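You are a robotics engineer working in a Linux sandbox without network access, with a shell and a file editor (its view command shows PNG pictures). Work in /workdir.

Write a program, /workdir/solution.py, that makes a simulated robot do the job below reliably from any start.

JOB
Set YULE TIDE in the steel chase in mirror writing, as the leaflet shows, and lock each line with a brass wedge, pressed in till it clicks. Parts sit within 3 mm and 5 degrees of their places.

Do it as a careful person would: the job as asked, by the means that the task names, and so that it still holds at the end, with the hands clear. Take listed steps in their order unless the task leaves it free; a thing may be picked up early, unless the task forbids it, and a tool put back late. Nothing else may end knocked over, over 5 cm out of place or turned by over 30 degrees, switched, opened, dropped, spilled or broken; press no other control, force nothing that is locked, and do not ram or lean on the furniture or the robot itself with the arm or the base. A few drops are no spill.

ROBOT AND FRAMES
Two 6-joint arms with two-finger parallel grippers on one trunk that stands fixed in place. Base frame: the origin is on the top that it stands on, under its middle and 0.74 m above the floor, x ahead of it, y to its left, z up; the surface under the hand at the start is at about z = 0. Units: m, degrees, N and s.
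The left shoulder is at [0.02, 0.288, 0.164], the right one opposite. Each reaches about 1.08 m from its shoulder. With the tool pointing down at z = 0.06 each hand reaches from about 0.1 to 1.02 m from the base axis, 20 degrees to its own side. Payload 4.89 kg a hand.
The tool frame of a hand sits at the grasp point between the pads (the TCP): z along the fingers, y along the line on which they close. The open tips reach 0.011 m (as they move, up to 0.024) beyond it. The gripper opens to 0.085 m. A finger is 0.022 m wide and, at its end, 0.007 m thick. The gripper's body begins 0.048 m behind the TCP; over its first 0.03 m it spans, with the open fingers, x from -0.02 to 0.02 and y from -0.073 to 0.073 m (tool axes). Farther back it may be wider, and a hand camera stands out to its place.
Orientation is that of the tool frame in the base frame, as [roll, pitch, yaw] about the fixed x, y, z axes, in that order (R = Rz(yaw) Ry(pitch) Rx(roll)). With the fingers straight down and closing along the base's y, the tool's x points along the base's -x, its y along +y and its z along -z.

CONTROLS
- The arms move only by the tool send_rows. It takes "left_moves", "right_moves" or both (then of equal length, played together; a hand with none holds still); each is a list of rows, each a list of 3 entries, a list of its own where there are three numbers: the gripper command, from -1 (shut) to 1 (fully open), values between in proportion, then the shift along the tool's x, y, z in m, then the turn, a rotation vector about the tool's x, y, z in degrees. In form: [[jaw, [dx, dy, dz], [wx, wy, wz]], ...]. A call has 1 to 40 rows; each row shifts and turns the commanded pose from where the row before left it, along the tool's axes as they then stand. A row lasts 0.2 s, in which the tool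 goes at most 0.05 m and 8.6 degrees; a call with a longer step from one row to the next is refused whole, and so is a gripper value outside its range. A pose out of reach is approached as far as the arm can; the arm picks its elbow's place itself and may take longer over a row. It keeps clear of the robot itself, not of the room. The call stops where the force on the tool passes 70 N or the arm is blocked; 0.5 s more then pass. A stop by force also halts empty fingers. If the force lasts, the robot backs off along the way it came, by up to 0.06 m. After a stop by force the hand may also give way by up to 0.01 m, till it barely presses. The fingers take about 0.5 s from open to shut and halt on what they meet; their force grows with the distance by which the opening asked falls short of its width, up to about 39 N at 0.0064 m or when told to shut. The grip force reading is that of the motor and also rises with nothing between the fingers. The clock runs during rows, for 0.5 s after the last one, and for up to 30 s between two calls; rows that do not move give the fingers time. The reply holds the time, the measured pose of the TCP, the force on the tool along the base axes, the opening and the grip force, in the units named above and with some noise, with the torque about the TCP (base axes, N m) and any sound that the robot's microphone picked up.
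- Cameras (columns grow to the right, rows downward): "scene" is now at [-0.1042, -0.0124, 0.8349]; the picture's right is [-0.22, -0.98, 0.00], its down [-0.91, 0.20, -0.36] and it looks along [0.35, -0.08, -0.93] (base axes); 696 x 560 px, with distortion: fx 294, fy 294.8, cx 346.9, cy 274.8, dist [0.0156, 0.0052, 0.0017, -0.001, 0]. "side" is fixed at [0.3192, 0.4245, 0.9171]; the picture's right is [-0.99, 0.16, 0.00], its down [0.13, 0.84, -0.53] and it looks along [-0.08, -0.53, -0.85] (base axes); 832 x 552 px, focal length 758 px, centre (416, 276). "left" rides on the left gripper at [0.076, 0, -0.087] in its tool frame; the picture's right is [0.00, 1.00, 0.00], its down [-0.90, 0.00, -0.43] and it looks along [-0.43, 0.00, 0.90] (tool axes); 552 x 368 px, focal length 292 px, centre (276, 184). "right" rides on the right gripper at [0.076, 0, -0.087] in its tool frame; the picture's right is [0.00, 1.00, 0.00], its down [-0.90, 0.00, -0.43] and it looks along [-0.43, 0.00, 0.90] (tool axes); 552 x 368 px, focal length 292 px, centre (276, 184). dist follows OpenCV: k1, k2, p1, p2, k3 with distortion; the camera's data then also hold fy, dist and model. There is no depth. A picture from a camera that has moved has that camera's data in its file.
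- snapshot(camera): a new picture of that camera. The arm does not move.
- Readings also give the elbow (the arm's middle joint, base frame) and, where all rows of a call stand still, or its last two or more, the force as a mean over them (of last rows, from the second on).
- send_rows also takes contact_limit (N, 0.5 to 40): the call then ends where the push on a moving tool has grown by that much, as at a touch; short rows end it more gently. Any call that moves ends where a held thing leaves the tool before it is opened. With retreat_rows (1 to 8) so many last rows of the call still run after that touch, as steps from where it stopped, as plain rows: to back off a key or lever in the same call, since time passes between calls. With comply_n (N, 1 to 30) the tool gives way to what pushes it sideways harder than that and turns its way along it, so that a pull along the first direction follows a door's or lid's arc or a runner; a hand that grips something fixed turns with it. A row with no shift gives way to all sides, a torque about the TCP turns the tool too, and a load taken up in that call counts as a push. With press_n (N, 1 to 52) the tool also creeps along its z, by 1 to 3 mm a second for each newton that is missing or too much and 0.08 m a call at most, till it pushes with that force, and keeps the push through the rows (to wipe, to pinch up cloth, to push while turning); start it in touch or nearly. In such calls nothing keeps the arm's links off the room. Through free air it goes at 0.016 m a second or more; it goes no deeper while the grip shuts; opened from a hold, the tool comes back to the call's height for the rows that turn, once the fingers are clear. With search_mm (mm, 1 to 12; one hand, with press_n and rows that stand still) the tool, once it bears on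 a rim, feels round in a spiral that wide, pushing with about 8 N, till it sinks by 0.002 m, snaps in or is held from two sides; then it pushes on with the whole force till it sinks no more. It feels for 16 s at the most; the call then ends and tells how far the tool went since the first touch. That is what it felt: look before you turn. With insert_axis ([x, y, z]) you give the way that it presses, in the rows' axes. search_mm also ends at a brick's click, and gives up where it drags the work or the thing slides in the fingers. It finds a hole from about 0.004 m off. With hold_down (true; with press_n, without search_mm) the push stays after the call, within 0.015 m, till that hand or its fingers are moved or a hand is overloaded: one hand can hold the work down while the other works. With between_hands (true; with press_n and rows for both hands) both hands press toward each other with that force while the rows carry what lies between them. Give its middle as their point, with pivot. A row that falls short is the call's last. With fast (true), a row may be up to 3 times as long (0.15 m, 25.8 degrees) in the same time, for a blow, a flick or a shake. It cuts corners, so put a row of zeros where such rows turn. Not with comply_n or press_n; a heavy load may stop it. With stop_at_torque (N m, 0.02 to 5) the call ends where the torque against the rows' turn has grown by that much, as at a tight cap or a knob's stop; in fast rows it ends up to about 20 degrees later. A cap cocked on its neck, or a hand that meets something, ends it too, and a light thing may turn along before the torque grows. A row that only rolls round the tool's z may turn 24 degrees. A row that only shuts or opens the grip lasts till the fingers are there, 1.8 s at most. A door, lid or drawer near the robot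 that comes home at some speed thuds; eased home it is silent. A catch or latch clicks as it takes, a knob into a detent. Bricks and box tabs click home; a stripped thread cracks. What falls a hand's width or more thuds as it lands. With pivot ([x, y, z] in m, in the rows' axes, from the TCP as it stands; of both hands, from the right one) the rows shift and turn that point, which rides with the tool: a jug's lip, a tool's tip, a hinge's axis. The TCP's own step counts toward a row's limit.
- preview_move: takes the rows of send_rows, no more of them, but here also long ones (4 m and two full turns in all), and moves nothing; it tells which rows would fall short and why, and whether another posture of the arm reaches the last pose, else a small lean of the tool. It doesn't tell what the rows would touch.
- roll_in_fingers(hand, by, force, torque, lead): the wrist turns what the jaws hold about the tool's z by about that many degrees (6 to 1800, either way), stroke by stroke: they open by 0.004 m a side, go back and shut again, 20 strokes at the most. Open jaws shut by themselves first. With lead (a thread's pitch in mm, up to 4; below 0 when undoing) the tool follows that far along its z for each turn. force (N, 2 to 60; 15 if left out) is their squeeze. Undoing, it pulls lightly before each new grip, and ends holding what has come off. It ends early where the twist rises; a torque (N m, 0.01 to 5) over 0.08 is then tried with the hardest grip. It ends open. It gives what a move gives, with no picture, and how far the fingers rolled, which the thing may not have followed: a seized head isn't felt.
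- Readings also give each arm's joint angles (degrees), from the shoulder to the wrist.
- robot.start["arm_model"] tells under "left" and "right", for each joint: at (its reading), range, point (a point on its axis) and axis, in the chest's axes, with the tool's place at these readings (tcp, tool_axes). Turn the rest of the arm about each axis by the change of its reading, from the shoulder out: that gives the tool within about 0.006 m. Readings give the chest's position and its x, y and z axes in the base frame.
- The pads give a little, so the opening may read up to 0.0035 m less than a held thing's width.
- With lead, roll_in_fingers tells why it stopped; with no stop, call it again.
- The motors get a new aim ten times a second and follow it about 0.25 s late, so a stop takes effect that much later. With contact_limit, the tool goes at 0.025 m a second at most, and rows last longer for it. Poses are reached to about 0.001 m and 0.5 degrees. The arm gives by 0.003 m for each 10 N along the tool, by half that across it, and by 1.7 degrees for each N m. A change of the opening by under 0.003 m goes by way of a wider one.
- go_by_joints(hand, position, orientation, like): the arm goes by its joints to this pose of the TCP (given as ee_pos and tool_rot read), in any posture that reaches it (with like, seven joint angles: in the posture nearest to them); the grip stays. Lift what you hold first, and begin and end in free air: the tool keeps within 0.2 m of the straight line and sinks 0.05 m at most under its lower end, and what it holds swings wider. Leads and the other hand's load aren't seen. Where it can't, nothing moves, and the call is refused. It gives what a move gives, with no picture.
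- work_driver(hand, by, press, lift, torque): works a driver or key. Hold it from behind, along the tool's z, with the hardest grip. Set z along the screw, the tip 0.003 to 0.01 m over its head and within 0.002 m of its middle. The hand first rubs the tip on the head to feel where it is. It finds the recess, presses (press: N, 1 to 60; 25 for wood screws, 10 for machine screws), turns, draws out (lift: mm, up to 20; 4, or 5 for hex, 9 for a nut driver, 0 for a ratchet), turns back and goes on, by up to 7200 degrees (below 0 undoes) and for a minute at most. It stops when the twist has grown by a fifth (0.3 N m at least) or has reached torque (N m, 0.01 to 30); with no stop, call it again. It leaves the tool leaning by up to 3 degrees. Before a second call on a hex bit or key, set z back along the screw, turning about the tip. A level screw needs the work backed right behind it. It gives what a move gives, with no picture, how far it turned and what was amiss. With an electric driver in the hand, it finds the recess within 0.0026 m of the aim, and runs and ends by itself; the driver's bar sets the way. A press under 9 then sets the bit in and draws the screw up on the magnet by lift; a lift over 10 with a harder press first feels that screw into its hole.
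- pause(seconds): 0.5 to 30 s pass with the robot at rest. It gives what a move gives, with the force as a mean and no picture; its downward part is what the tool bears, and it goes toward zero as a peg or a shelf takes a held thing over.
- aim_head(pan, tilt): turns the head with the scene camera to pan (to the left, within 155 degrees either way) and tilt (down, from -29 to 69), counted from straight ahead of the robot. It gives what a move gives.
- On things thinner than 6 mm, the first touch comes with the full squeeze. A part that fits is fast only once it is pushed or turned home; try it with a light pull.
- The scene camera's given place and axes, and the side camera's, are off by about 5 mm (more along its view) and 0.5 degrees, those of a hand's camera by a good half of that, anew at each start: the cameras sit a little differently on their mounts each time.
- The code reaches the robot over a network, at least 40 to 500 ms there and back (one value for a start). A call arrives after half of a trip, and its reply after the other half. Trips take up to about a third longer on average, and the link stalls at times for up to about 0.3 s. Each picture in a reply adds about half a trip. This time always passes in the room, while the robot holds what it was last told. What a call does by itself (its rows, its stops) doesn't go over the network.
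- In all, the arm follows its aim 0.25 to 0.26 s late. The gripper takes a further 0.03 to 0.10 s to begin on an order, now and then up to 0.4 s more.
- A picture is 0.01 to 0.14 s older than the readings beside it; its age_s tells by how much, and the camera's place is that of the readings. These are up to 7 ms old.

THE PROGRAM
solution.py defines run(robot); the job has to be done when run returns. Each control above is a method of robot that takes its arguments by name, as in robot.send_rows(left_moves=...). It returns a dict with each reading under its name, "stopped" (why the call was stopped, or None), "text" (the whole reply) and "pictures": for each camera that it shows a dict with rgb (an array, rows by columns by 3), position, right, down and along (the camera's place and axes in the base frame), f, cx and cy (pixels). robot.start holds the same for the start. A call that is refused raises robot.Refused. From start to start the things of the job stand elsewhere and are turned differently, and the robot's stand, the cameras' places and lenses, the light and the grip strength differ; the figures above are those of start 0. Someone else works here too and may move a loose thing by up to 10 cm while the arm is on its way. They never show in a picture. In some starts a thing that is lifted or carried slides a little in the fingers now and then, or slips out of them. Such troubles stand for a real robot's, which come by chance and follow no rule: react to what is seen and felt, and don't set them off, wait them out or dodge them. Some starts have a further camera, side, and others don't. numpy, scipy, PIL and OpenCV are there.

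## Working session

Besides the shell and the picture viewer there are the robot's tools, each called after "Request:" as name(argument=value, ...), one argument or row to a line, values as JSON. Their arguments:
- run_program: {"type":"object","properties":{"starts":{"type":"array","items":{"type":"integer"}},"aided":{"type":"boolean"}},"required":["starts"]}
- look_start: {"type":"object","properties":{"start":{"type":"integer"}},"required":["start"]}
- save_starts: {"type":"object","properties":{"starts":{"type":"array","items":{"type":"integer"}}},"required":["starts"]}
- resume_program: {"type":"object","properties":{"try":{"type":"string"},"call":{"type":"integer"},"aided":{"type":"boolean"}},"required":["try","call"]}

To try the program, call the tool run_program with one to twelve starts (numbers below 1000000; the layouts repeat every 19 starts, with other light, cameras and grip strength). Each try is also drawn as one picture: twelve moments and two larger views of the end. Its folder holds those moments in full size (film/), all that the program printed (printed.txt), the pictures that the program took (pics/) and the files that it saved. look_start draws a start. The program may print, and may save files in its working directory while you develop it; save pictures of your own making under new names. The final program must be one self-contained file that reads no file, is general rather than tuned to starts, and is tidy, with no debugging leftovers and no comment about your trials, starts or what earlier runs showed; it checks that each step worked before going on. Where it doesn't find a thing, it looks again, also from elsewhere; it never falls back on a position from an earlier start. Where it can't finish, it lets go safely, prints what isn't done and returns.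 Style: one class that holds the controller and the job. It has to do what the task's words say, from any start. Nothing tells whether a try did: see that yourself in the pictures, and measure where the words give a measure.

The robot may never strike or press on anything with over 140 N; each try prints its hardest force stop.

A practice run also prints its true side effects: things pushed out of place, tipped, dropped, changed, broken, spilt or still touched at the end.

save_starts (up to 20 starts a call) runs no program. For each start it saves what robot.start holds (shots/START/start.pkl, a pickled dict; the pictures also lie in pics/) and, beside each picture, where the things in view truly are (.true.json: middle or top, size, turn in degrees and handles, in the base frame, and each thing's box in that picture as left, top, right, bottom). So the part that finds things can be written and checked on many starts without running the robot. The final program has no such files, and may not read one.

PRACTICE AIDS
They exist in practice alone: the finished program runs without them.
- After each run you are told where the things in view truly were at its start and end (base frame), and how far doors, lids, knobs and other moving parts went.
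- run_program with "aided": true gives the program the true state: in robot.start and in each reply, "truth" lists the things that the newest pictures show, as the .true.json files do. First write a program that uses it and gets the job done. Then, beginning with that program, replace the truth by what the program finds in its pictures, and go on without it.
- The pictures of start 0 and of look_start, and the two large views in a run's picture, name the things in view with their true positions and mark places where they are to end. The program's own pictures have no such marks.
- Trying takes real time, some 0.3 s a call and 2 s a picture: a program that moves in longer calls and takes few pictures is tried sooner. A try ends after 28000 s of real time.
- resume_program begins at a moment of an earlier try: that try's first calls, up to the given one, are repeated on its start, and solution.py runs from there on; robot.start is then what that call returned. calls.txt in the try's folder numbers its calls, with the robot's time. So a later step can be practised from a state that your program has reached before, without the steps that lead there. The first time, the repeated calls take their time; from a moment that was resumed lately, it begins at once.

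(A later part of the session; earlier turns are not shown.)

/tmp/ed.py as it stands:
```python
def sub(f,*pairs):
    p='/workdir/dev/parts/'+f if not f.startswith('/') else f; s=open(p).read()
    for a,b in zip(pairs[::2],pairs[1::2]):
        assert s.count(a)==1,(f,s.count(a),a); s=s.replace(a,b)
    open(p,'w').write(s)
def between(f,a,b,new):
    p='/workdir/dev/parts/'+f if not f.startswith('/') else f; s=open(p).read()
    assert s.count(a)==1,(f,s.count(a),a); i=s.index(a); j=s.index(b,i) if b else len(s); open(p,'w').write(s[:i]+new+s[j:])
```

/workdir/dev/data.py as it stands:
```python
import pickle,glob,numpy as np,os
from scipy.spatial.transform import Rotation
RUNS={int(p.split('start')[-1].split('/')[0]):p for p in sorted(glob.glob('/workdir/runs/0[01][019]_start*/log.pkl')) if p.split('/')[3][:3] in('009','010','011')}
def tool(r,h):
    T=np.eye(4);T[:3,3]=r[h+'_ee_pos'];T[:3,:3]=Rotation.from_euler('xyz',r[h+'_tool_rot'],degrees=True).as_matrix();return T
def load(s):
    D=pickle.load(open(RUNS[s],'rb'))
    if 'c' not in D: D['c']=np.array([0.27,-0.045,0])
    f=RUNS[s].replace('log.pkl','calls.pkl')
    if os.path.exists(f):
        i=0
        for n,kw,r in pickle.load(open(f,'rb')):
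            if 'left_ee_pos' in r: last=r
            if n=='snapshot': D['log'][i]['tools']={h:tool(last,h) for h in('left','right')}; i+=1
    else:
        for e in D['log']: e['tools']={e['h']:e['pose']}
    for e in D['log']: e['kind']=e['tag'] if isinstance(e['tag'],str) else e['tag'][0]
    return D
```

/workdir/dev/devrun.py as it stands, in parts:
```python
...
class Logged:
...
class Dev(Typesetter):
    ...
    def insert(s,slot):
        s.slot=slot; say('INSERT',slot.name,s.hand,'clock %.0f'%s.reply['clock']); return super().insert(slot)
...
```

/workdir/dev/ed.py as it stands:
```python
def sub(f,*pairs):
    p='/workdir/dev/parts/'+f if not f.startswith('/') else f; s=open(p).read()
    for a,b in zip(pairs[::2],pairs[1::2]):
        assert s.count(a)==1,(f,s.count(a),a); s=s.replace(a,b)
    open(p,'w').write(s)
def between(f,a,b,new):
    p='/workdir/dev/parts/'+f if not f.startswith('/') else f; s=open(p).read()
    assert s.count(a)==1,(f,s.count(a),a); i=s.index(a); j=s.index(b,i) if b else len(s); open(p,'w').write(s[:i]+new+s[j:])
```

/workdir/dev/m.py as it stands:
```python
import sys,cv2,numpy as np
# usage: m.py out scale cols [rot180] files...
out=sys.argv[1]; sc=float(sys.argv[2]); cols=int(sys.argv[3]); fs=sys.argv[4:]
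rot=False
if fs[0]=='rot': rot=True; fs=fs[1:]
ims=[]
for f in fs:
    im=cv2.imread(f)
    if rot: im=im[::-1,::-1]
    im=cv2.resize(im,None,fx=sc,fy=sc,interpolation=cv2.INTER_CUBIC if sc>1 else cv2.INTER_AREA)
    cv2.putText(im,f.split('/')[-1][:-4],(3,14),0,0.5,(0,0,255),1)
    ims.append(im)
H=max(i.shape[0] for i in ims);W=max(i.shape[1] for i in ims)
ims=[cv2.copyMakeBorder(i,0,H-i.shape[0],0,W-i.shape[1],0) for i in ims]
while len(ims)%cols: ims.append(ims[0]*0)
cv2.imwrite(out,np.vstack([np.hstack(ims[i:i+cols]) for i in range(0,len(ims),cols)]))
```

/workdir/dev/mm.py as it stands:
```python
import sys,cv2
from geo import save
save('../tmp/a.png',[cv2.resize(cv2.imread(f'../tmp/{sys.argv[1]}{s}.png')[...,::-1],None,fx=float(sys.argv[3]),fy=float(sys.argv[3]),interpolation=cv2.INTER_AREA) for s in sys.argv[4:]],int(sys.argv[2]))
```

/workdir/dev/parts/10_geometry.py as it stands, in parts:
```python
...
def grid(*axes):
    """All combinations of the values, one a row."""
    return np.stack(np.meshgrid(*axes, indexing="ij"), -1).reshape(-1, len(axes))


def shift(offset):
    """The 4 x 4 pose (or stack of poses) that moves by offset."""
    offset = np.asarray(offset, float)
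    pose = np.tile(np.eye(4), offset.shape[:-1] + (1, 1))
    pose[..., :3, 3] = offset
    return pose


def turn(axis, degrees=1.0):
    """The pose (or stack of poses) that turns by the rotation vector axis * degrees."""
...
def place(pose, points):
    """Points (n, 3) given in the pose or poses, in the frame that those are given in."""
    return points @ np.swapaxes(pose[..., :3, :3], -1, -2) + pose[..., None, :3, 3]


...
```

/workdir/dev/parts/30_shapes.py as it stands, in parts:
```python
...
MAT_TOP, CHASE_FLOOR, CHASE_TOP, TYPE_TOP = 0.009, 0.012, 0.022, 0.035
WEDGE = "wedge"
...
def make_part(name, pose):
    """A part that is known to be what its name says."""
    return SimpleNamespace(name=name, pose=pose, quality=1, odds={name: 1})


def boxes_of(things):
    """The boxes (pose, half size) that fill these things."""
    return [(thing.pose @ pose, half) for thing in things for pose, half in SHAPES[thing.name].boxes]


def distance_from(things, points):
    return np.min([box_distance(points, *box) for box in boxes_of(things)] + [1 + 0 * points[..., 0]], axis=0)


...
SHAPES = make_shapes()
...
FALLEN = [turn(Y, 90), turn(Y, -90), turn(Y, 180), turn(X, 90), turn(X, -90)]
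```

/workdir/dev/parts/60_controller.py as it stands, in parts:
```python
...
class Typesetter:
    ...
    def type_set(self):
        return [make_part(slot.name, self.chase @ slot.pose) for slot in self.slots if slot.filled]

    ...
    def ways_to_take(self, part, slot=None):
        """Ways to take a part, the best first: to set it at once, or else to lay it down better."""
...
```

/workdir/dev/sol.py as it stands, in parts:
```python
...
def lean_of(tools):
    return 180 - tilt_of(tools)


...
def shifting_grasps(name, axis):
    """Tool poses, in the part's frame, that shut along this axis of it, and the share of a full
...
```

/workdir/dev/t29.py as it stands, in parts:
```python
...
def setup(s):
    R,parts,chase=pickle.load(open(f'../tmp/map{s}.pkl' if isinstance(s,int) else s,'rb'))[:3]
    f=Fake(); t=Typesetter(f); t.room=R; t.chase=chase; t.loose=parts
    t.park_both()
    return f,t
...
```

```bash
cd /workdir/dev; for f in t5[0-7].py t4[5-9].py; do echo "== $f"; head -12 $f | cut -c1-220; done; ls old; ls ../runs | sed 's/_start.*//' | uniq -c | tr '\n' ' '; for d in ../runs/0{05,06,07,08,09,10,11,12,13,15,16,17,20}_*; do echo $d $(wc -l < $d/solution.py); done | awk '{k=substr($1,9,3); if(!(k in s)){s[k]=1; print}}'; ls ../runs/*/calls.pkl 2>/dev/null | wc -l
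```

```text
== t50.py
# how often is there no route between poses that are fine by themselves
from t29 import *
class T(Typesetter):
    log=[]
    def picture(s): return 1
    def park(s):
        super().park(); s.log.append(('park',abs(s.aims[s.hand][2,3]-PARK_HEIGHT)<0.01 and abs(s.aims[s.hand][0,3]-0.42)<0.01,s.hand,s.aims[s.hand],None))
for s in sys.argv[1:]:
    R,parts,chase=pickle.load(open(f'../runs/018_start{s}/room1.pkl','rb'))[:3]
    f=Fake(); t=T(f); t.log=[]; t.room=R; t.chase=chase; t.park_both(); rng=np.random.default_rng(int(s)); c=t.chase[:3,3]; t0=time.time(); n=0; fails=[]; nfirst=0
    while n<120:
        name=rng.choice(list('YULETID')+[WEDGE]*2); p=c+[rng.uniform(-0.2,0.2),rng.uniform(-0.33,0.33),0]
== t51.py
from t49 import *
for s in sys.argv[1:]:
    R,_,chase=pickle.load(open(f'../runs/018_start{s}/room1.pkl','rb'))[:3]
    f=Fake(); t=Typesetter(f); t.room=R; t.chase=chase; t.park_both()
    for k,ok,h,a,b in pickle.load(open(f'../tmp/bad{s}.pkl','rb')):
        if k!='park': continue
        o=RAISED[OTHER[h]] if '^' in k else t.parks[OTHER[h]]; b=t.parks[h] if b is None else b
        t.hand=h; t.aims={h:a,OTHER[h]:o}; best=[]
        for legs in t.routes(b):
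            P=np.concatenate([[a],*legs]); d=parts(t,h,P,o); kk=min(d,key=lambda q:d[q].min()); g=t.headroom(P)
            if np.abs(np.diff(arm_shape(h,P)[1])).max()<60 and g.min()>0.01: best.append((round(float(d[kk].min()),3),kk,P[d[kk].argmin(),:3,3].round(2),len(legs)))
        print(s,k,h,b[:3,3].round(2),'ends',[(lambda d:(min(d,key=d.get),round(float(min(d.values())),3)))(parts(t,h,q,o)) for q in(a,b)]); print('     ',*sorted(best,key=lambda e:-e[0])[:3],sep='\n     ')
== t52.py
from rd import *
from PIL import Image
R,parts,chase=pickle.load(open(sys.argv[1]+'/room1.pkl','rb'))[:3]
V,_=run_views(sys.argv[1]); T=things(V)
im=show_map(R,parts,'',T); m=np.array(Image.open('../tmp/m.png'))[:,:1104]
im=cv2.resize(im,None,fx=1104/im.shape[1],fy=1104/im.shape[1],interpolation=0)
Image.fromarray(np.vstack([im,m])).save('../tmp/m2.png')
for t in T:
    if 'leaf' in t['name'] or 'tray' in t['name']: print(t)
print([v.camera[:3,3].round(2) for v in V])
== t53.py
from t49 import *
from collections import Counter
f,t=setup(sys.argv[1]); xy=np.array(sys.argv[2:4],float)/1e3
part=min(t.loose,key=lambda p:norm(p.pose[:2,3]-xy))
for axis,width in enumerate(2*SHAPES[part.name].half):
    g,hold=shifting_grasps(part.name,axis); c=resting_costs(part.name,g,gripping_balls(width,width+0.014))
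    ok=(hold>0.16)&(c<np.inf)&(lean_of(part.pose@g)<MOST_LEAN); T=part.pose@g[ok]
    if not ok.any(): continue
    balls=gripping_balls(width,width+0.008); gap=t.hand_gap(T,balls,part)
    for h in SIDE:
        D=parts(t,h,T,t.parks[OTHER[h]]); D2=parts(t,h,backed_off(T),t.parks[OTHER[h]]); D={k:np.minimum(D[k],D2[k]) for k in D}
        rows={}
== t54.py
from rd import *
for F,ns in (('../runs/014_start2',(643,644,645,646,647,648)),('../runs/014_start3',(145,146,147,148))):
    L=read_log(F+'/calls.pkl'); T=things([SimpleNamespace(truth=r.get('truth')) for m,k,r in L[:130] if m=='snapshot'])
    print([(t['name'],t['centre'],t.get('size'),t.get('foot_top_z')) for t in T if 'shirt' in t['name'] and t['centre'][1]>0])
    for n in ns:
        m,k,r=L[n]
        if m!='send_rows': continue
        rods=arm_shape('left',tool(r,'left'))[0]
        print(n,'leant' in r['text'],'tcp',r['left_ee_pos'],'elbow',rods['forearm'][0].round(3),r['left_elbow'],'end',rods['forearm'][1].round(3),'w1',rods['wrist'][1].round(3),'w2',rods['neck'][1].round(3),r['left_wrist
print(L[0][2]['arm_model']['left'])
== t55.py
import sys,glob,re,numpy as np
np.set_printoptions(suppress=True,precision=2,linewidth=170)
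num=lambda s:np.array(s.split(),float)
H=[];N=[];rows=[]
for p in sorted([q for r in sys.argv[1:] for q in glob.glob(f'../runs/{r}_*/trace.txt')]):
    txt=open(p).read(); clean=True
    for blk in txt.split('INSERT ')[1:]:
        name,hand=blk.split()[:2]
        fc=[num(m) for m in re.findall(r'follow_chase chase q[\d.]+ d \[([^\]]*)\]',blk)]
        ev=[(k,num(o)) for k,o in re.findall(r'\s(feel|press|search) (?:True|False) \[([^\]]*)\]',blk)]
        if not ev or len(fc)<1: continue
        if clean and name!='wedge': H.append(fc[0])
== t56.py
# coverage on the newest maps, whole region where parts may start, all attitudes
from t29 import *
from rd import show_map
for s in sys.argv[1:]:
    path=glob.glob(f'../runs/02[1-9]_start{s}/room1.pkl')[-1]
    f,t=setup(path); rng=np.random.default_rng(int(s)); c=t.chase[:3,3]; res=[]; t0=time.time(); orig=t.loose; t.loose=[]
    while len(res)<120:
        name=rng.choice(list('YULETID')+[WEDGE]*2); p=c+[rng.uniform(-0.22,0.26),rng.choice([-1,1])*rng.uniform(0.0,0.38),0]
        if abs(p[1]-c[1])<0.2 and abs(p[0]-c[0])<0.17: continue
        if min(np.hypot(p[0]-0.06,abs(p[1])-0.42)-0.14,p[0]-0.07)<0: continue
        att=np.eye(4) if rng.random()<0.8 else FALLEN[rng.choice([0,1,0,1,2,3])]
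        e=box_distance(p,t.room.mat.pose,t.room.mat.half+Z); pose=shift(p+Z*(depth_below(name,att)+(MAT_TOP if e<0.02 else 0)))@turn(Z,rng.uniform(0,360))@att
== t57.py
from rd import *
from PIL import Image
ims=[]
for p in sys.argv[1:]:
    R,parts,chase=pickle.load(open('../runs/'+p,'rb'))[:3]; print(p,R.low,R.high)
    im=show_map(R,parts,p); ims.append(im[60:520])
while len(ims)%2: ims.append(0*ims[0])
Image.fromarray(np.vstack([np.hstack(ims[i:i+2]) for i in range(0,len(ims),2)])).save('../tmp/m3.png')
== t45.py
from t29 import *
for F in sys.argv[1:]:
    f,t=setup(F)
    part=min(t.loose,key=lambda p:min(norm(p.pose[:2,3]-q) for q in([0.309,-0.352],[0.325,-0.304])))
    true=min(([0.309,-0.352,0.008],[0.325,-0.304,0.008]),key=lambda q:norm(part.pose[:3,3]-q))
    part.name=WEDGE; part.pose=shift(true)@turn(Z,90)@turn(Y,90)
    t0=time.time(); W=list(islice(t.ways_to_take(part,t.slots[4]),1)); print(F[8:],end=' ')
    for w in W:
        G=inv(w.pose)@w.tool; g,h=shifting_grasps(WEDGE,1); hold=h[np.abs(g-G).sum((1,2)).argmin()]
        print(w.hand,'%.1f'%w.cost,'lean %.0f hold %.2f'%(lean_of(w.tool),hold),'tip',place(w.tool,np.array([[0,0,tip_reach(w.width)]]))[0],t.hand_gap(w.tool[None],gripping_balls(w.width,w.opening),part),'%.0f s'%(time.t
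    print()
== t46.py
from lib import *
from devrun import read_log
import re
for F in sys.argv[1:]:
    L=read_log(F+'/calls.pkl')
    for n,(m,k,r) in enumerate(L):
        if 'search_mm' in k:
            h='left' if 'left_moves' in k else 'right'; p=L[n-1][2]
            txt=[l for l in r['text'].split('\n') if not re.match(r'(left|right|clock|chest|head)',l)]
            print(F[8:],n,'dt %.1f'%(r['clock']-p['clock']),(np.subtract(r[h+'_ee_pos'],p[h+'_ee_pos'])*1e3).round(1),r[h+'_wrist_force'],' '.join(txt)[:260] if not r['stopped'] or 'sank and' not in r['stopped'] else 'sa
== t47.py
import devrun
from devrun import *
class D(Dev):
    def is_clear(s,poses):
        ok=super().is_clear(poses)
        if devrun.ROBOT.n>=LO:
            m=s.arm_margin(s.hand,poses,s.aims[OTHER[s.hand]]); g=s.headroom(poses); r=arm_shape(s.hand,poses)[1]
            i=m.argmin()
            print('   ',devrun.ROBOT.n,s.hand,ok,len(poses),'m0 %.3f mend %.3f min %.3f at'%(m[0],m[-1],m.min()),poses[i,:3,3].round(2),'roll %.0f'%r[i],'gap %.3f'%g.min(),'rolljump %.0f'%np.abs(np.diff(r)).max(),'other'
        return ok
LO=int(sys.argv[2])
devrun.replay(sys.argv[1],int(sys.argv[3]),D)
== t48.py
import devrun
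from devrun import *
t=devrun.replay(sys.argv[1],int(sys.argv[2]),quiet=True)
pickle.dump({k:v for k,v in t.__dict__.items() if k not in('robot','reply')}|{'reply':{k:v for k,v in t.reply.items() if k!='pictures'}},open('../tmp/state_%s_%s.pkl'%(sys.argv[1].split('/')[-1],sys.argv[2]),'wb'))
== t49.py
from t29 import *
def load(p):
    d=pickle.load(open(p,'rb')); f=Fake(); t=Typesetter(f); t.__dict__.update(d); t.robot=f
    f.T={h:t.aims[h].copy() for h in SIDE}; f.w={h:t.width(h) for h in SIDE}; t.reply=f.read(); return f,t
def parts(s,hand,tools,other):
        rods, _, slack = arm_shape(hand, tools)
        base, shoulder, upper_arm, elbow, forearm, wrist, neck, _ = rods.values()
        gripper = hand_balls(OPEN)
        gripper = place_balls(tools, np.vstack([gripper[:-5:3], gripper[-5:]]))
        joints, links = rod_balls([wrist, neck], 3), rod_balls([upper_arm, elbow, forearm], 6)
        whole = np.concatenate([gripper, joints, links], -2)
        knuckle = forearm[1]
parts_v0
      1 002       1 003       1 004       1 005       1 006       1 007       1 008       2 009       9 010      12 011       2 012       1 013      12 014      12 015       6 016      12 017      12 018      12 019      12 020      12 021      12 022      12 023      12 024      12 025 ../runs/005_start0 27
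../runs/006_start14 67
../runs/007_start14 24
../runs/008_start14 42
../runs/009_start0 1
../runs/010_start1 1
../runs/011_start10 1
../runs/012_start14 1
../runs/013_start14 4
../runs/015_start0 4
../runs/016_start0 5
../runs/017_start0 4
../runs/020_start102 4
13
```

```bash
cd /workdir/dev; cat t29.py; cat ../runs/016_start0/solution.py; echo; cat ../runs/017_start0/solution.py; ls -la e*.py ed.py m.py mm.py; cat e5.py | head -80; grep -l "drop" *.py; cat summ.py; ls ../runs/02[1-3]*/room1.pkl | wc -l; grep -h "SURVEY 1" ../runs/023*/trace.txt | cut -c1-70
```

```text
# why is there no way to take a part
from lib import *
class Fake:
    Refused=KeyError
    def __init__(s):
        s.T={h:shift([0.5,0.25*SIDE[h],0.31])@pointing_down(0) for h in SIDE}; s.w=dict.fromkeys(SIDE,OPEN); s.start=s.read(); s.n=0; s.rows=0; s.hold=0
    def read(s):
        r=dict(text='',stopped=None)
        for h,T in s.T.items(): r[h+'_ee_pos']=T[:3,3].copy(); r[h+'_tool_rot']=Rotation.from_matrix(T[:3,:3]).as_euler('xyz',degrees=True); r[h+'_gripper_width']=s.w[h]
        return r
    def send_rows(s,**kw):
        s.n+=1
        for h in SIDE:
            for j,d,w in kw.get(h+'_moves',[]):
                assert norm(d)<=0.05 and norm(w)<=8.6
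                s.T[h]=s.T[h]@shift(d)@turn(w); s.w[h]=max((j+1)/2*OPEN,s.hold); s.rows+=1
        return s.read()
    def preview_move(s,**kw): return dict(text='every row is in reach')
    def pause(s,**kw): return s.read()
def setup(s):
    R,parts,chase=pickle.load(open(f'../tmp/map{s}.pkl' if isinstance(s,int) else s,'rb'))[:3]
    f=Fake(); t=Typesetter(f); t.room=R; t.chase=chase; t.loose=parts
    t.park_both()
    return f,t
if __name__=='__main__':
    f,t=setup(int(sys.argv[1]) if sys.argv[1].isdigit() else sys.argv[1]); xy=np.array(sys.argv[2:4],float)/1e3
    part=min(t.loose,key=lambda p:norm(p.pose[:2,3]-xy)); print(part.name,part.pose[:3,3],tilt_of(part.pose),'parks',[p[:3,3].round(2) for p in t.parks.values()],t.room.low,t.room.high)
    for axis,width in enumerate(2*SHAPES[part.name].half):
        g,hold=shifting_grasps(part.name,axis); c=resting_costs(part.name,g,gripping_balls(width,width+0.014))
        ok=(hold>0.35)&(c<np.inf)&(lean_of(part.pose@g)<MOST_LEAN); T=part.pose@g[ok]
        if not ok.any(): continue
        gap=t.hand_gap(T,gripping_balls(width,width+0.008),part)
        for h,P in product(SIDE,(t.parks,RAISED)):
            m=np.minimum(t.arm_margin(h,T,P[OTHER[h]]),t.arm_margin(h,backed_off(T),P[OTHER[h]])); i=np.minimum(m,(gap-0.0015)*3).argmax()
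            print('axis',axis,h,'n',ok.sum(),'gap ok',(gap>0.0015).sum(),'arm ok',(m>0).sum(),'both',((gap>0.0015)&(m>0)).sum(),'best gap %.4f m %.3f'%(gap[i],m[i]),'z',T[i,:3,2].round(2),'x',T[i,:3,0].round(2),'slack %.3f'%arm_shape(h,T[i])[2])
    W=list(islice(t.ways_to_take(part,[q for q in t.slots if q.name==part.name][0]),10)); print([(w.hand,w.raised,round(float(w.cost),1)) for w in W])
    for w in W[:3]: t.use(w.hand,w.raised); print(t.raised,t.travel(backed_off(w.tool),w.tool),f.rows)
import sys
sys.path.insert(0,'/workdir/dev')
import probe
def run(robot):
    probe.run(robot)

import sys
sys.path.insert(0,'/workdir/dev')
import devrun
def run(robot): devrun.run(robot)
-rw-r--r-- 1 agent agent  1024 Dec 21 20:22 e1.py
-rw-r--r-- 1 agent agent   943 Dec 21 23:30 e2.py
-rw-r--r-- 1 agent agent 10804 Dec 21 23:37 e3.py
-rw-r--r-- 1 agent agent 10399 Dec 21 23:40 e4.py
-rw-r--r-- 1 agent agent  2122 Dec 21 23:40 e5.py
-rw-r--r-- 1 agent agent   461 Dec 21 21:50 ed.py
-rw-r--r-- 1 agent agent   461 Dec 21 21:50 ed.py
-rw-r--r-- 1 agent agent   717 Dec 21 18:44 m.py
-rw-r--r-- 1 agent agent   241 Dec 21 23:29 mm.py
from ed import *
f='60_controller.py'
between(f,'    def step(self):','    def begin(self):','''    def step(self):
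        """Sets the next part, or else lays it where it can be taken better."""
        self.free_hand()
        slot = self.next_slot()
        part = self.find(slot.name)
        if self.is_in_place(part, slot):
            self.forget(part)
            slot.filled = slot.name != WEDGE or self.lock(slot)
        elif self.pick_up(part, slot):
            slot.filled = self.insert(slot) and (slot.name != WEDGE or self.lock(slot))
            self.free_hand()
            self.proofread()
        else:
            return
        if not slot.filled:
            raise RuntimeError(f"the {slot.name} is not in its place")

''')
sub(f,'''        wedge = self.chase @ slot.pose
        tools = wedge @ shift(''','''        wedge = make_part(WEDGE, self.chase @ slot.pose)
        self.loose.insert(0, wedge)
        tools = wedge.pose @ shift(''',
'''        locked, self.clicked = self.clicked, False
''','''        locked, self.clicked = self.clicked, False
        if locked:
            self.forget(wedge)
''',
'''        """A loose part of this name, just seen from close by. A block that has fallen over is
        hard to read, so one that may be it will do until it stands."""
''','''        """A loose part of this name, just seen from close by; one that lies in the chase comes
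        first. A block that has fallen over is hard to read, so one that may be it will do."""
        def promise(part):
            in_chase = box_distance(part.pose[:3, 3], self.chase, SHAPES["chase"].half + Z) < 0
            return part.odds.get(name, 0) + 0.2 * in_chase

''',
'''sorted(self.loose, key=lambda part: -part.odds.get(name, 0))[:3]''','''sorted(self.loose, key=promise, reverse=True)[:3]''')
sub('/workdir/dev/devrun.py','''    def identify(s,spot,views):
        p,sure=super().identify(spot,views)''','''    def identify(s,guess,spot,views):
        p,sure=super().identify(guess,spot,views)''',
'''s.reply['clock']); super().insert(slot)''','''s.reply['clock']); return super().insert(slot)''')
import json,pickle,glob
for s in range(19):
    t=json.load(open(f'shots/{s}/pics/000_scene.true.json'))
    d=pickle.load(open(f'shots/{s}/start.pkl','rb'))
    print('== start',s,d['left_ee_pos'],d['right_ee_pos'],d.get('head pan, tilt'),d['chest position'],d['scene']['position'] if 'scene' in d else d['pictures']['scene']['position'])
    for th in t['things']:
        if 'shirt' in th['name'] and 'tray' not in th['name']: continue
        print('   ',th['name'][:22].ljust(22),th['centre'],th.get('size'),th.get('yaw'),th.get('tilt'),th.get('foot_top_z'))
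36
[140] SURVEY 1 cpu 54 chase [ 0.2697 -0.0458] -89.89 V(400,-276 t0 q0.
[139] SURVEY 1 cpu 48 chase [0.3197 0.0056] -90.07 D(334,257 t0 q0.84)
[138] SURVEY 1 cpu 53 chase [ 0.2703 -0.0444] -90.12 D(321,79 t0 q0.88
[140] SURVEY 1 cpu 45 chase [0.2692 0.0045] -90.02 D(450,282 t0 q0.77)
[144] SURVEY 1 cpu 47 chase [ 0.3195 -0.095 ] -90.10 V(449,-325 t0 q0.
[144] SURVEY 1 cpu 48 chase [0.3196 0.0054] -90.11 V(449,-225 t0 q0.94
[138] SURVEY 1 cpu 46 chase [0.3208 0.0054] -89.97 V(451,-224 t0 q0.85
[148] SURVEY 1 cpu 50 chase [0.2693 0.0056] -90.14 V(399,-224 t0 q0.93
[138] SURVEY 1 cpu 47 chase [ 0.2696 -0.0459] -89.96 D(385,-33 t0 q0.8
[147] SURVEY 1 cpu 53 chase [ 0.2702 -0.0959] -89.89 D(308,32 t0 q0.83
[145] SURVEY 1 cpu 47 chase [0.3199 0.1045] -90.00 D(184,192 t0 q0.83)
[141] SURVEY 1 cpu 57 chase [0.3197 0.0057] -90.09 V(449,-224 t0 q0.87
```

```bash
cd /workdir/dev; cat lib.py | head -30; cat ed.py; cat > t58.py <<'E'
# rest poses of a part that falls on the chase, and whether there is a way to take it
from t29 import *
def field(t):
    g=np.arange(-0.16,0.16,0.0005); P=grid(g,g,[0]); H=np.full(len(P),MAT_TOP)
    for pose,half in boxes_of(t.type_set()+[make_part('chase',t.chase)]):
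        p=inv(t.chase)@pose; m=(np.abs(P[:,:2]-p[:2,3])<half[:2]).all(1); H[m]=np.maximum(H[m],p[2,3]+half[2])
    return H.reshape(len(g),len(g))
def skin(name):
    h=SHAPES[name].half; P=grid(*[np.linspace(-a,a,int(a/0.0012)+2) for a in h]); return P[(np.abs(P)>h-1e-6).any(1)]
def rest(t,H,name,xy,yaw,att):
    S=skin(name); a=np.zeros(2)
    def zs(A):
        R=turn(np.column_stack([A,0*A[:,0]]))@turn(Z,yaw)@att; Q=place(R,S); c=np.rint((Q[...,:2]+xy+0.16)/0.0005).astype(int)
        return R,(H[c[...,0],c[...,1]]-Q[...,2]).max(1)
    for st in (3,)*14+(1,)*4:
        A=a+grid(*[np.array([0,-2,-1,1,2])*st]*2); R,z=zs(A); i=z.argmin(); a=A[i]
    return t.chase@shift([*xy,z[i]])@R[i]
def cases(t,rng,n):
    for _ in range(n):
        k=rng.integers(10)
        for i,s in enumerate(t.slots): s.filled=i<k
        slot=t.slots[k]; H=field(t); narrow=slot.name in('I',WEDGE)
        att=np.eye(4) if rng.random()<(0.25 if narrow else 0.6) else FALLEN[rng.choice([0,1,0,1,0,1,2,3,4])]
        yaw=rng.normal(0,15) if rng.random()<0.6 else rng.uniform(0,360)
        xy=slot.pose[:2,3]+[-0.008,0]+rng.normal(0,0.012,2) if rng.random()<0.6 else rng.uniform(-1,1,2)*[0.11,0.09]
        yield k,make_part(slot.name,rest(t,H,slot.name,xy,yaw,att))
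if __name__=='__main__':
    out=[]
    for s in sys.argv[1:]:
        f,t=setup(glob.glob(f'../runs/02[1-3]_start{s}/room1.pkl')[-1]); rng=np.random.default_rng(int(s)); t.loose=[p for p in t.loose if p.name in 'VFP']; t0=time.time(); n=0
        for k,part in cases(t,rng,90):
            if distance_from(t.loose,part.pose[:3,3])<0.025: continue
            W=list(islice(t.ways_to_take(part,t.slots[k]),1)); n+=1
            if not W:
                p=inv(t.chase@t.slots[k].pose)@part.pose; out.append((s,k,part))
                print(s,k,part.name,(p[:3,3]*1e3).round(),'up',p[2,:3].round(2),'yaxis',p[:3,1].round(2),flush=True)
        print(s,'n',n,'%.0f s'%(time.time()-t0))
    pickle.dump(out,open(f'../tmp/noway{sys.argv[1]}.pkl','wb'))
E
ls -d ../runs/023*; (timeout 560 python t58.py 142 143 > ../tmp/a.txt 2>&1 & timeout 560 python t58.py 145 151 > ../tmp/b.txt 2>&1; wait); cat ../tmp/a.txt ../tmp/b.txt
```

```text
import glob,sys,time,pickle
sys.path.insert(0,'/workdir/dev')
import sol
from sol import *
from data import load,RUNS
from geo import save
np.set_printoptions(suppress=True,precision=4,linewidth=170)
def views_of(D,mounts=None):
    G={};V=[]
    for e in D['log']:
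        G[e['h']]=G[e['h']] if e['h'] in G else white_balance(e['pic']['rgb'])
        v=make_view(e['pic'],e['h'],mounts[e['h']] if mounts else np.eye(4),G[e['h']],robot_balls(e['tools'],dict.fromkeys(SIDE,OPEN),e['h'])); v.kind=e['kind']; v.tag=e['tag']; v.truth=e['truth']; V.append(v)
    return V
def name_of(t):
    n=t['name']; return 'wedge' if 'wedge' in n else n.split()[1].upper() if 'block' in n else 'chase' if 'chase' in n else None
def draw(name,pose,p,sc=2,col=(255,0,255),im=None):
    if im is None:
        rgb=cv2.warpPerspective(p.view.rgb,p.warp,p.clear.shape,flags=cv2.INTER_CUBIC)
        im=cv2.resize(np.clip(rgb*p.view.gains*(0.6+0.4*p.clear[...,None]),0,255).astype(np.uint8),None,fx=sc,fy=sc,interpolation=cv2.INTER_CUBIC)
    if name is None: return im
    E=SHAPES[name].edges; L=inv(p.camera)@pose; eye=inv(L)[:3,3]
    for e in E:
        l,r=(eye-e[:3])@e[6:9]>0,(eye-e[:3])@e[9:12]>0
        if (l!=r or (l and e[13])):
            q=place(L,np.array([e[:3]-e[3:6]/4,e[:3]+e[3:6]/4])); q=(q[:,:2]/q[:,2:]*p.focal+len(p.clear)/2+0.5)*sc-0.5
            cv2.line(im,*[tuple(int(a) for a in w*16) for w in q],col,1,cv2.LINE_AA,4)
    return im
ALL=[n for l in LINES for n in l[2]]
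def sub(f,*pairs):
    p='/workdir/dev/parts/'+f if not f.startswith('/') else f; s=open(p).read()
    for a,b in zip(pairs[::2],pairs[1::2]):
        assert s.count(a)==1,(f,s.count(a),a); s=s.replace(a,b)
    open(p,'w').write(s)
def between(f,a,b,new):
    p='/workdir/dev/parts/'+f if not f.startswith('/') else f; s=open(p).read()
    assert s.count(a)==1,(f,s.count(a),a); i=s.index(a); j=s.index(b,i) if b else len(s); open(p,'w').write(s[:i]+new+s[j:])
../runs/023_start142
../runs/023_start143
../runs/023_start144
../runs/023_start145
../runs/023_start146
../runs/023_start147
../runs/023_start148
../runs/023_start149
../runs/023_start150
../runs/023_start151
../runs/023_start153
../runs/023_start155
142 n 90 182 s
143 n 90 172 s
145 n 90 174 s
151 n 90 136 s
```

```bash
cd /workdir/dev; cat >> devrun.py <<'E'
def resume(robot,filled,setbacks=2,upto=10):
    global ROBOT,OUT
    sol.MOST_SETBACKS=setbacks
    ROBOT=Logged(robot); OUT=open('trace.txt','w'); t=Dev(ROBOT); t0=time.time()
    for s in t.slots[:filled]: s.filled=True
    step=t.step
    def limited():
        if sum(s.filled for s in t.slots)>=upto: raise EOFError('far enough')
        step()
    t.step=limited
    try: t.run()
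    except EOFError: pass
    except Exception: print(traceback.format_exc()[-1200:])
    pickle.dump({k:v for k,v in t.__dict__.items() if k not in('robot','reply','step')}|{'reply':{k:v for k,v in t.reply.items() if k!='pictures'}},open('state.pkl','wb'))
    print('calls',ROBOT.n,'clock',t.reply['clock'],'real %.0f cpu %.0f'%(time.time()-t0,time.process_time()))
E
cat > ../solution.py <<'E'
import sys
sys.path.insert(0,'/workdir/dev')
import devrun
def run(robot): devrun.resume(robot,6,2,7)
E
```

```text
(no output)
```

Request:
resume_program(
  try="025_start218",
  call=666,
  aided=true,
)

```text
start 218: the program ran to its end; ended at 995 s after 3 calls; force stops 6, the hardest at 117 N; side effects: ty leaflet is still touched; picture: runs/026_start218/film.png
truly, at the start (base frame, m): letter y block middle [0.434, -0.028, 0.021], turned 16.0 degrees; letter u block middle [0.41, -0.14, 0.021], turned -134.0 degrees; letter l block middle [0.153, -0.016, 0.018], turned -110.0 degrees; letter e block middle [0.415, -0.195, 0.021], turned -95.0 degrees; letter t block middle [0.142, -0.174, 0.012], turned -21.0 degrees; letter i block middle [0.151, 0.213, 0.012], turned 13.0 degrees; letter d block middle [0.432, 0.12, 0.021], turned 85.0 degrees; letter e block middle [0.167, 0.122, 0.021], turned -167.0 degrees; brass wedge middle [0.159, -0.267, 0.017], turned -60.0 degrees; brass wedge middle [0.309, -0.352, 0.008], turned 90.0 degrees; blue t-shirt middle [0.409, -0.46, 0.038]; grey shirt tray middle [0.405, -0.466, 0.025], turned -90.0 degrees; letter v block middle [0.4, -0.275, 0.021], turned -85.0 degrees; type leaflet middle [0.578, -0.033, 0.133], turned -90.0 degrees; letter f block middle [0.32, -0.195, 0.021], turned -87.0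 degrees; type project board middle [0.315, -0.045, 0.005], turned -90.0 degrees
truly, at the end (base frame, m): letter y block middle [0.456, -0.133, 0.03], turned -42.0 degrees; letter u block middle [0.425, -0.185, 0.021], turned -136.0 degrees; letter l block middle [0.163, -0.047, 0.015], turned -151.0 degrees; letter e block middle [0.428, -0.24, 0.021], turned -97.0 degrees; letter t block middle [0.142, -0.174, 0.012], turned -21.0 degrees; letter i block middle [0.151, 0.213, 0.012], turned 13.0 degrees; letter d block middle [0.454, 0.074, 0.021], turned 83.0 degrees; letter e block middle [0.161, 0.062, 0.014], turned -5.0 degrees; brass wedge middle [0.164, -0.297, 0.015], turned -117.0 degrees; brass wedge middle [0.317, -0.392, 0.008], turned 89.0 degrees; type leaflet middle [0.611, -0.014, 0.137], turned -90.0 degrees; letter v block middle [0.411, -0.32, 0.021], turned -87.0 degrees; type project board middle [0.333, -0.088, 0.005], turned -92.0 degrees; letter f block middle [0.298, -0.32, 0.021], turned -107.0 degrees; steel type chase middle [0.262, -0.204, 0.016], turned -107.0 degrees
Setback: the arm was stopped on its way.
/sol.py", line 1433, in step
    part = self.find(slot.name)
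  File "/workdir/dev/sol.py", line 1190, in find
    self.survey()
    ~~~~~~~~~~~^^
  File "/workdir/dev/devrun.py", line 64, in survey
    t=time.process_time(); super().survey()
                           ~~~~~~~~~~~~~~^^
  File "/workdir/dev/sol.py", line 1129, in survey
    views = self.sweep(aside, [((x, y, 0.41), (x, y, 0), 0)])
  File "/workdir/dev/sol.py", line 1110, in sweep
    if view := self.look(middle + side * target, middle + side * (eye - inward), [hand], SIDE[hand] * yaw):
               ~~~~~~~~~^^^^^^^^^^^^^^^^^^^^^^^^^^^^^^^^^^^^^^^^^^^^^^^^^^^^^^^^^^^^^^^^^^^^^^^^^^^^^^^^^^
  File "/workdir/dev/devrun.py", line 69, in look
    v=super().look(target,eye,*a)
  File "/workdir/dev/sol.py", line 1094, in look
    totals = costs + self.reaching_cost(hand, tools) + difference(wanted, tools)[1] / leeway
                     ~~~~~~~~~~~~~~~~~~^^^^^^^^^^^^^
  File "/workdir/dev/sol.py", line 977, in reaching_cost
    margins = self.arm_margin(hand, tools, (RAISED if raised else self.parks)[OTHER[hand]])
                                           ~~~~~~~~~~~~~~~~~~~~~~~~~~~~~~~~~~^^^^^^^^^^^^^
KeyError: 'left'

calls 3 clock 994.9 real 1 cpu 1
```

View /workdir/runs/026_start218/film.png

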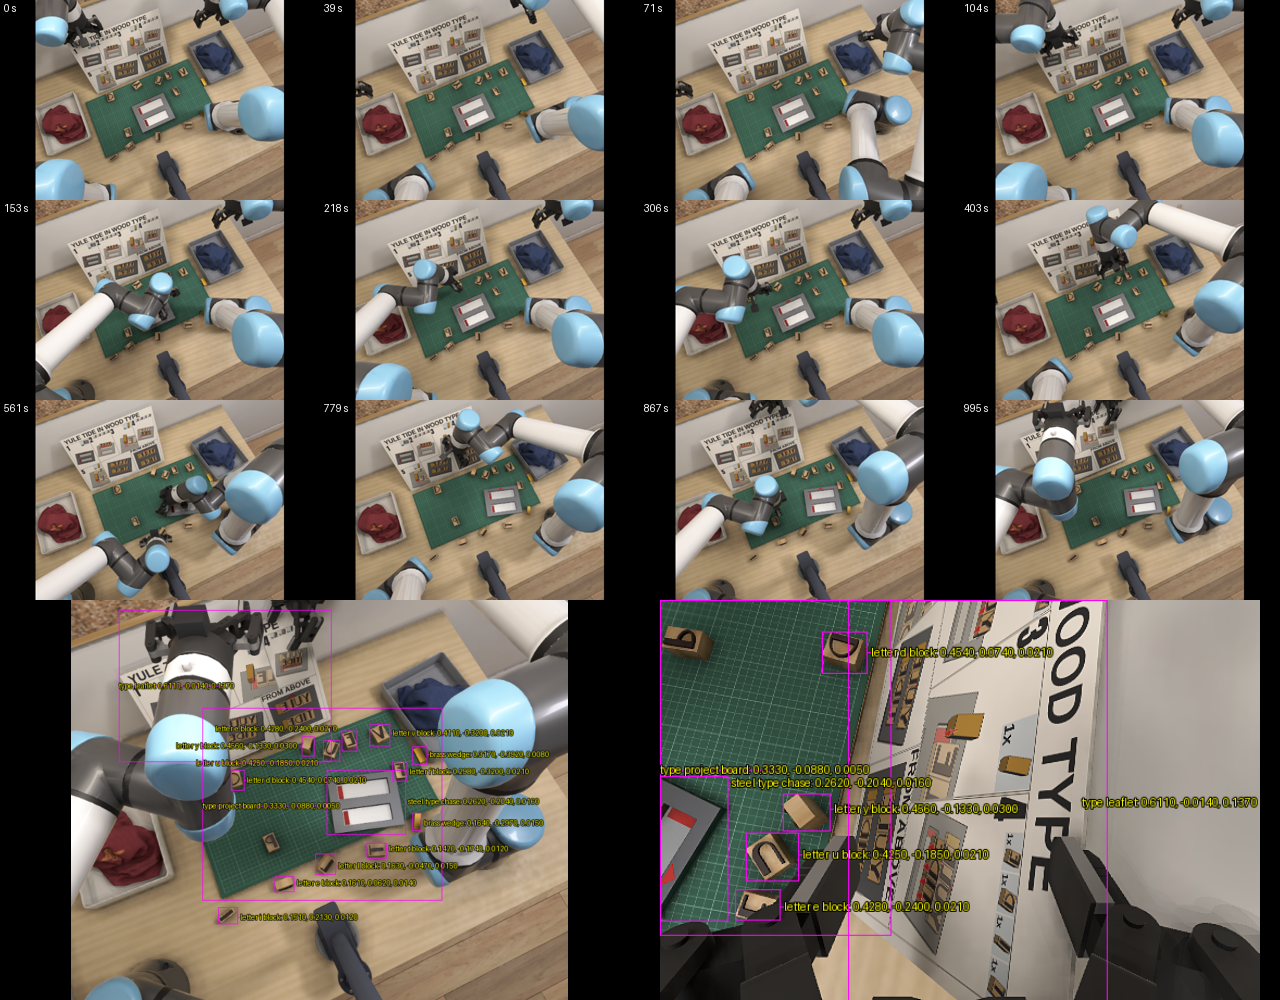

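```bash
cd /workdir; ls runs/026_start218 runs/026_start218/film; ls runs/026_start218/pics | wc -l; cat runs/026_start218/trace.txt; wc -l runs/026_start218/calls.txt; paste <(head -670 runs/025_start218/calls.txt) runs/026_start218/calls.txt | awk 'NR<=30 || NR%30==0 || NR>660'
```

```text
runs/026_start218:
calls.pkl
calls.txt
film
film.png
printed.txt
solution.py
state.pkl
trace.txt

runs/026_start218/film:
00_0s.png
01_39s.png
02_71s.png
03_104s.png
04_153s.png
05_218s.png
06_306s.png
07_403s.png
08_561s.png
09_779s.png
10_867s.png
11_995s.png
0
[1] stopped: stopped in row 3 (right hand): the force on the tool passed its limit at 94 N (the readings are from after the
[3] stopped: stopped in row 3 (right hand): the force on the tool passed its limit at 117 N (the readings are from after th
669 runs/026_start218/calls.txt
1 1.1 s send_rows	1 1.1 s send_rows
2 1.2 s preview_move	2 1.2 s preview_move
3 2.6 s send_rows	3 2.6 s send_rows
4 2.7 s preview_move	4 2.7 s preview_move
5 5.3 s send_rows	5 5.3 s send_rows
6 5.6 s preview_move	6 5.5 s preview_move
7 7.8 s send_rows	7 7.9 s send_rows
8 8.9 s pause	8 9.0 s pause
9 9.0 s snapshot	9 9.1 s snapshot
10 9.3 s preview_move	10 9.4 s preview_move
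11 11.5 s send_rows	11 11.6 s send_rows
12 11.7 s preview_move	12 11.7 s preview_move
13 13.9 s send_rows	13 13.9 s send_rows
14 15.0 s pause	14 15.0 s pause
15 15.1 s snapshot	15 15.1 s snapshot
16 16.1 s preview_move	16 16.1 s preview_move
17 16.9 s send_rows	17 16.9 s send_rows
18 20.3 s send_rows	18 20.3 s send_rows
19 21.4 s pause	19 21.4 s pause
20 21.5 s snapshot	20 21.5 s snapshot
21 21.8 s preview_move	21 21.8 s preview_move
22 26.4 s send_rows	22 26.5 s send_rows
23 27.5 s pause	23 27.6 s pause
24 27.6 s snapshot	24 27.7 s snapshot
25 28.0 s preview_move	25 28.1 s preview_move
26 30.0 s send_rows	26 30.1 s send_rows
27 30.1 s preview_move	27 30.2 s preview_move
28 33.4 s send_rows	28 33.4 s send_rows
29 34.5 s pause	29 34.5 s pause
30 34.5 s snapshot	30 34.5 s snapshot
60 82.6 s preview_move	60 82.0 s preview_move
90 118.8 s pause	90 118.3 s pause
120 150.8 s preview_move	120 150.0 s preview_move
150 222.1 s send_rows	150 220.8 s send_rows
180 262.7 s pause	180 261.0 s pause
210 296.6 s pause	210 294.6 s pause
240 339.0 s snapshot	240 336.9 s snapshot
270 408.3 s send_rows	270 406.3 s send_rows
300 448.0 s send_rows	300 443.3 s send_rows
330 489.0 s send_rows	330 481.0 s send_rows
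360 529.2 s send_rows	360 532.7 s send_rows
390 572.9 s send_rows	390 573.5 s send_rows
420 615.5 s send_rows	420 616.5 s send_rows
450 652.3 s preview_move	450 648.8 s preview_move
480 694.9 s send_rows	480 688.8 s send_rows
510 753.5 s send_rows	510 746.2 s send_rows
540 800.2 s send_rows	540 791.5 s send_rows
570 843.3 s send_rows	570 852.3 s send_rows
600 887.3 s preview_move	600 896.0 s preview_move
630 931.0 s preview_move	630 939.8 s preview_move
660 973.3 s send_rows	660 978.1 s send_rows
661 974.9 s send_rows	661 979.3 s send_rows
662 976.3 s send_rows	662 980.5 s send_rows
663 976.4 s preview_move	663 980.6 s preview_move
664 980.9 s send_rows	664 984.2 s send_rows
665 982.0 s send_rows	665 985.7 s send_rows
666 983.5 s send_rows	666 992.3 s send_rows
667 983.6 s preview_move	667 993.6 s send_rows
668 987.5 s send_rows	668 993.8 s preview_move
669 987.6 s preview_move	669 994.9 s send_rows
670 991.6 s send_rows	ls: cannot access 'runs/026_start218/pics': No such file or directory
```

```bash
cd /workdir/dev; cp sol.py ../solution.py; cat > t59.py <<'E'
from t58 import *
f,t=setup('../runs/023_start142/room1.pkl'); t.loose=[p for p in t.loose if p.name in 'VFPD']
for s in t.slots[:6]: s.filled=True
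H=field(t); xy=place(inv(t.chase),np.array([[0.232,-0.059,0]]))[0,:2]; print(xy,t.slots[6].pose[:3,3])
for yaw,att in product((-18,-12,-6,0,6),FALLEN[:2]):
    part=make_part('I',rest(t,H,'I',xy,yaw,att)); W=list(t.ways_to_take(part,t.slots[6]))
    print(yaw,part.pose[:3,3],'y',part.pose[:3,1].round(2),'z',part.pose[:3,2].round(2),len(W),end=' ')
    for w in W[:2]:
        G=inv(w.pose)@w.tool; ax=np.abs(G[:3,1]).argmax(); g,h=shifting_grasps('I',ax); hold=h[np.abs(g-G).sum((1,2)).argmin()]
        print('|',w.hand,'c%.1f ax%d lean%.0f hold%.2f'%(w.cost,ax,lean_of(w.tool),hold),end=' ')
    print()
E
python t59.py
```

```text
[ 0.0131 -0.0377] [ 0.0237 -0.034   0.0235]
-18 [ 0.232  -0.059   0.0247] y [ 0.92 -0.3  -0.26] z [-0.3  -0.95  0.05] 0 
-18 [ 0.232  -0.059   0.0247] y [ 0.92 -0.3  -0.26] z [ 0.3   0.95 -0.05] 0 
-12 [ 0.232  -0.059   0.0244] y [ 0.94 -0.2  -0.26] z [-0.21 -0.98  0.  ] 0 
-12 [ 0.232  -0.059   0.0244] y [ 0.94 -0.2  -0.26] z [ 0.21  0.98 -0.  ] 0 
-6 [ 0.232  -0.059   0.0245] y [ 0.96 -0.1  -0.26] z [-0.1  -0.99  0.03] 0 
-6 [ 0.232  -0.059   0.0245] y [ 0.96 -0.1  -0.26] z [ 0.1   0.99 -0.03] 0 
0 [ 0.232  -0.059   0.0245] y [ 0.96  0.   -0.28] z [ 0. -1.  0.] 0 
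0 [ 0.232  -0.059   0.0245] y [ 0.96  0.   -0.28] z [-0.  1.  0.] 0 
6 [ 0.232  -0.059   0.0245] y [ 0.96  0.11 -0.26] z [ 0.1  -0.99 -0.03] 0 
6 [ 0.232  -0.059   0.0245] y [ 0.96  0.11 -0.26] z [-0.1   0.99  0.03] 0 
```

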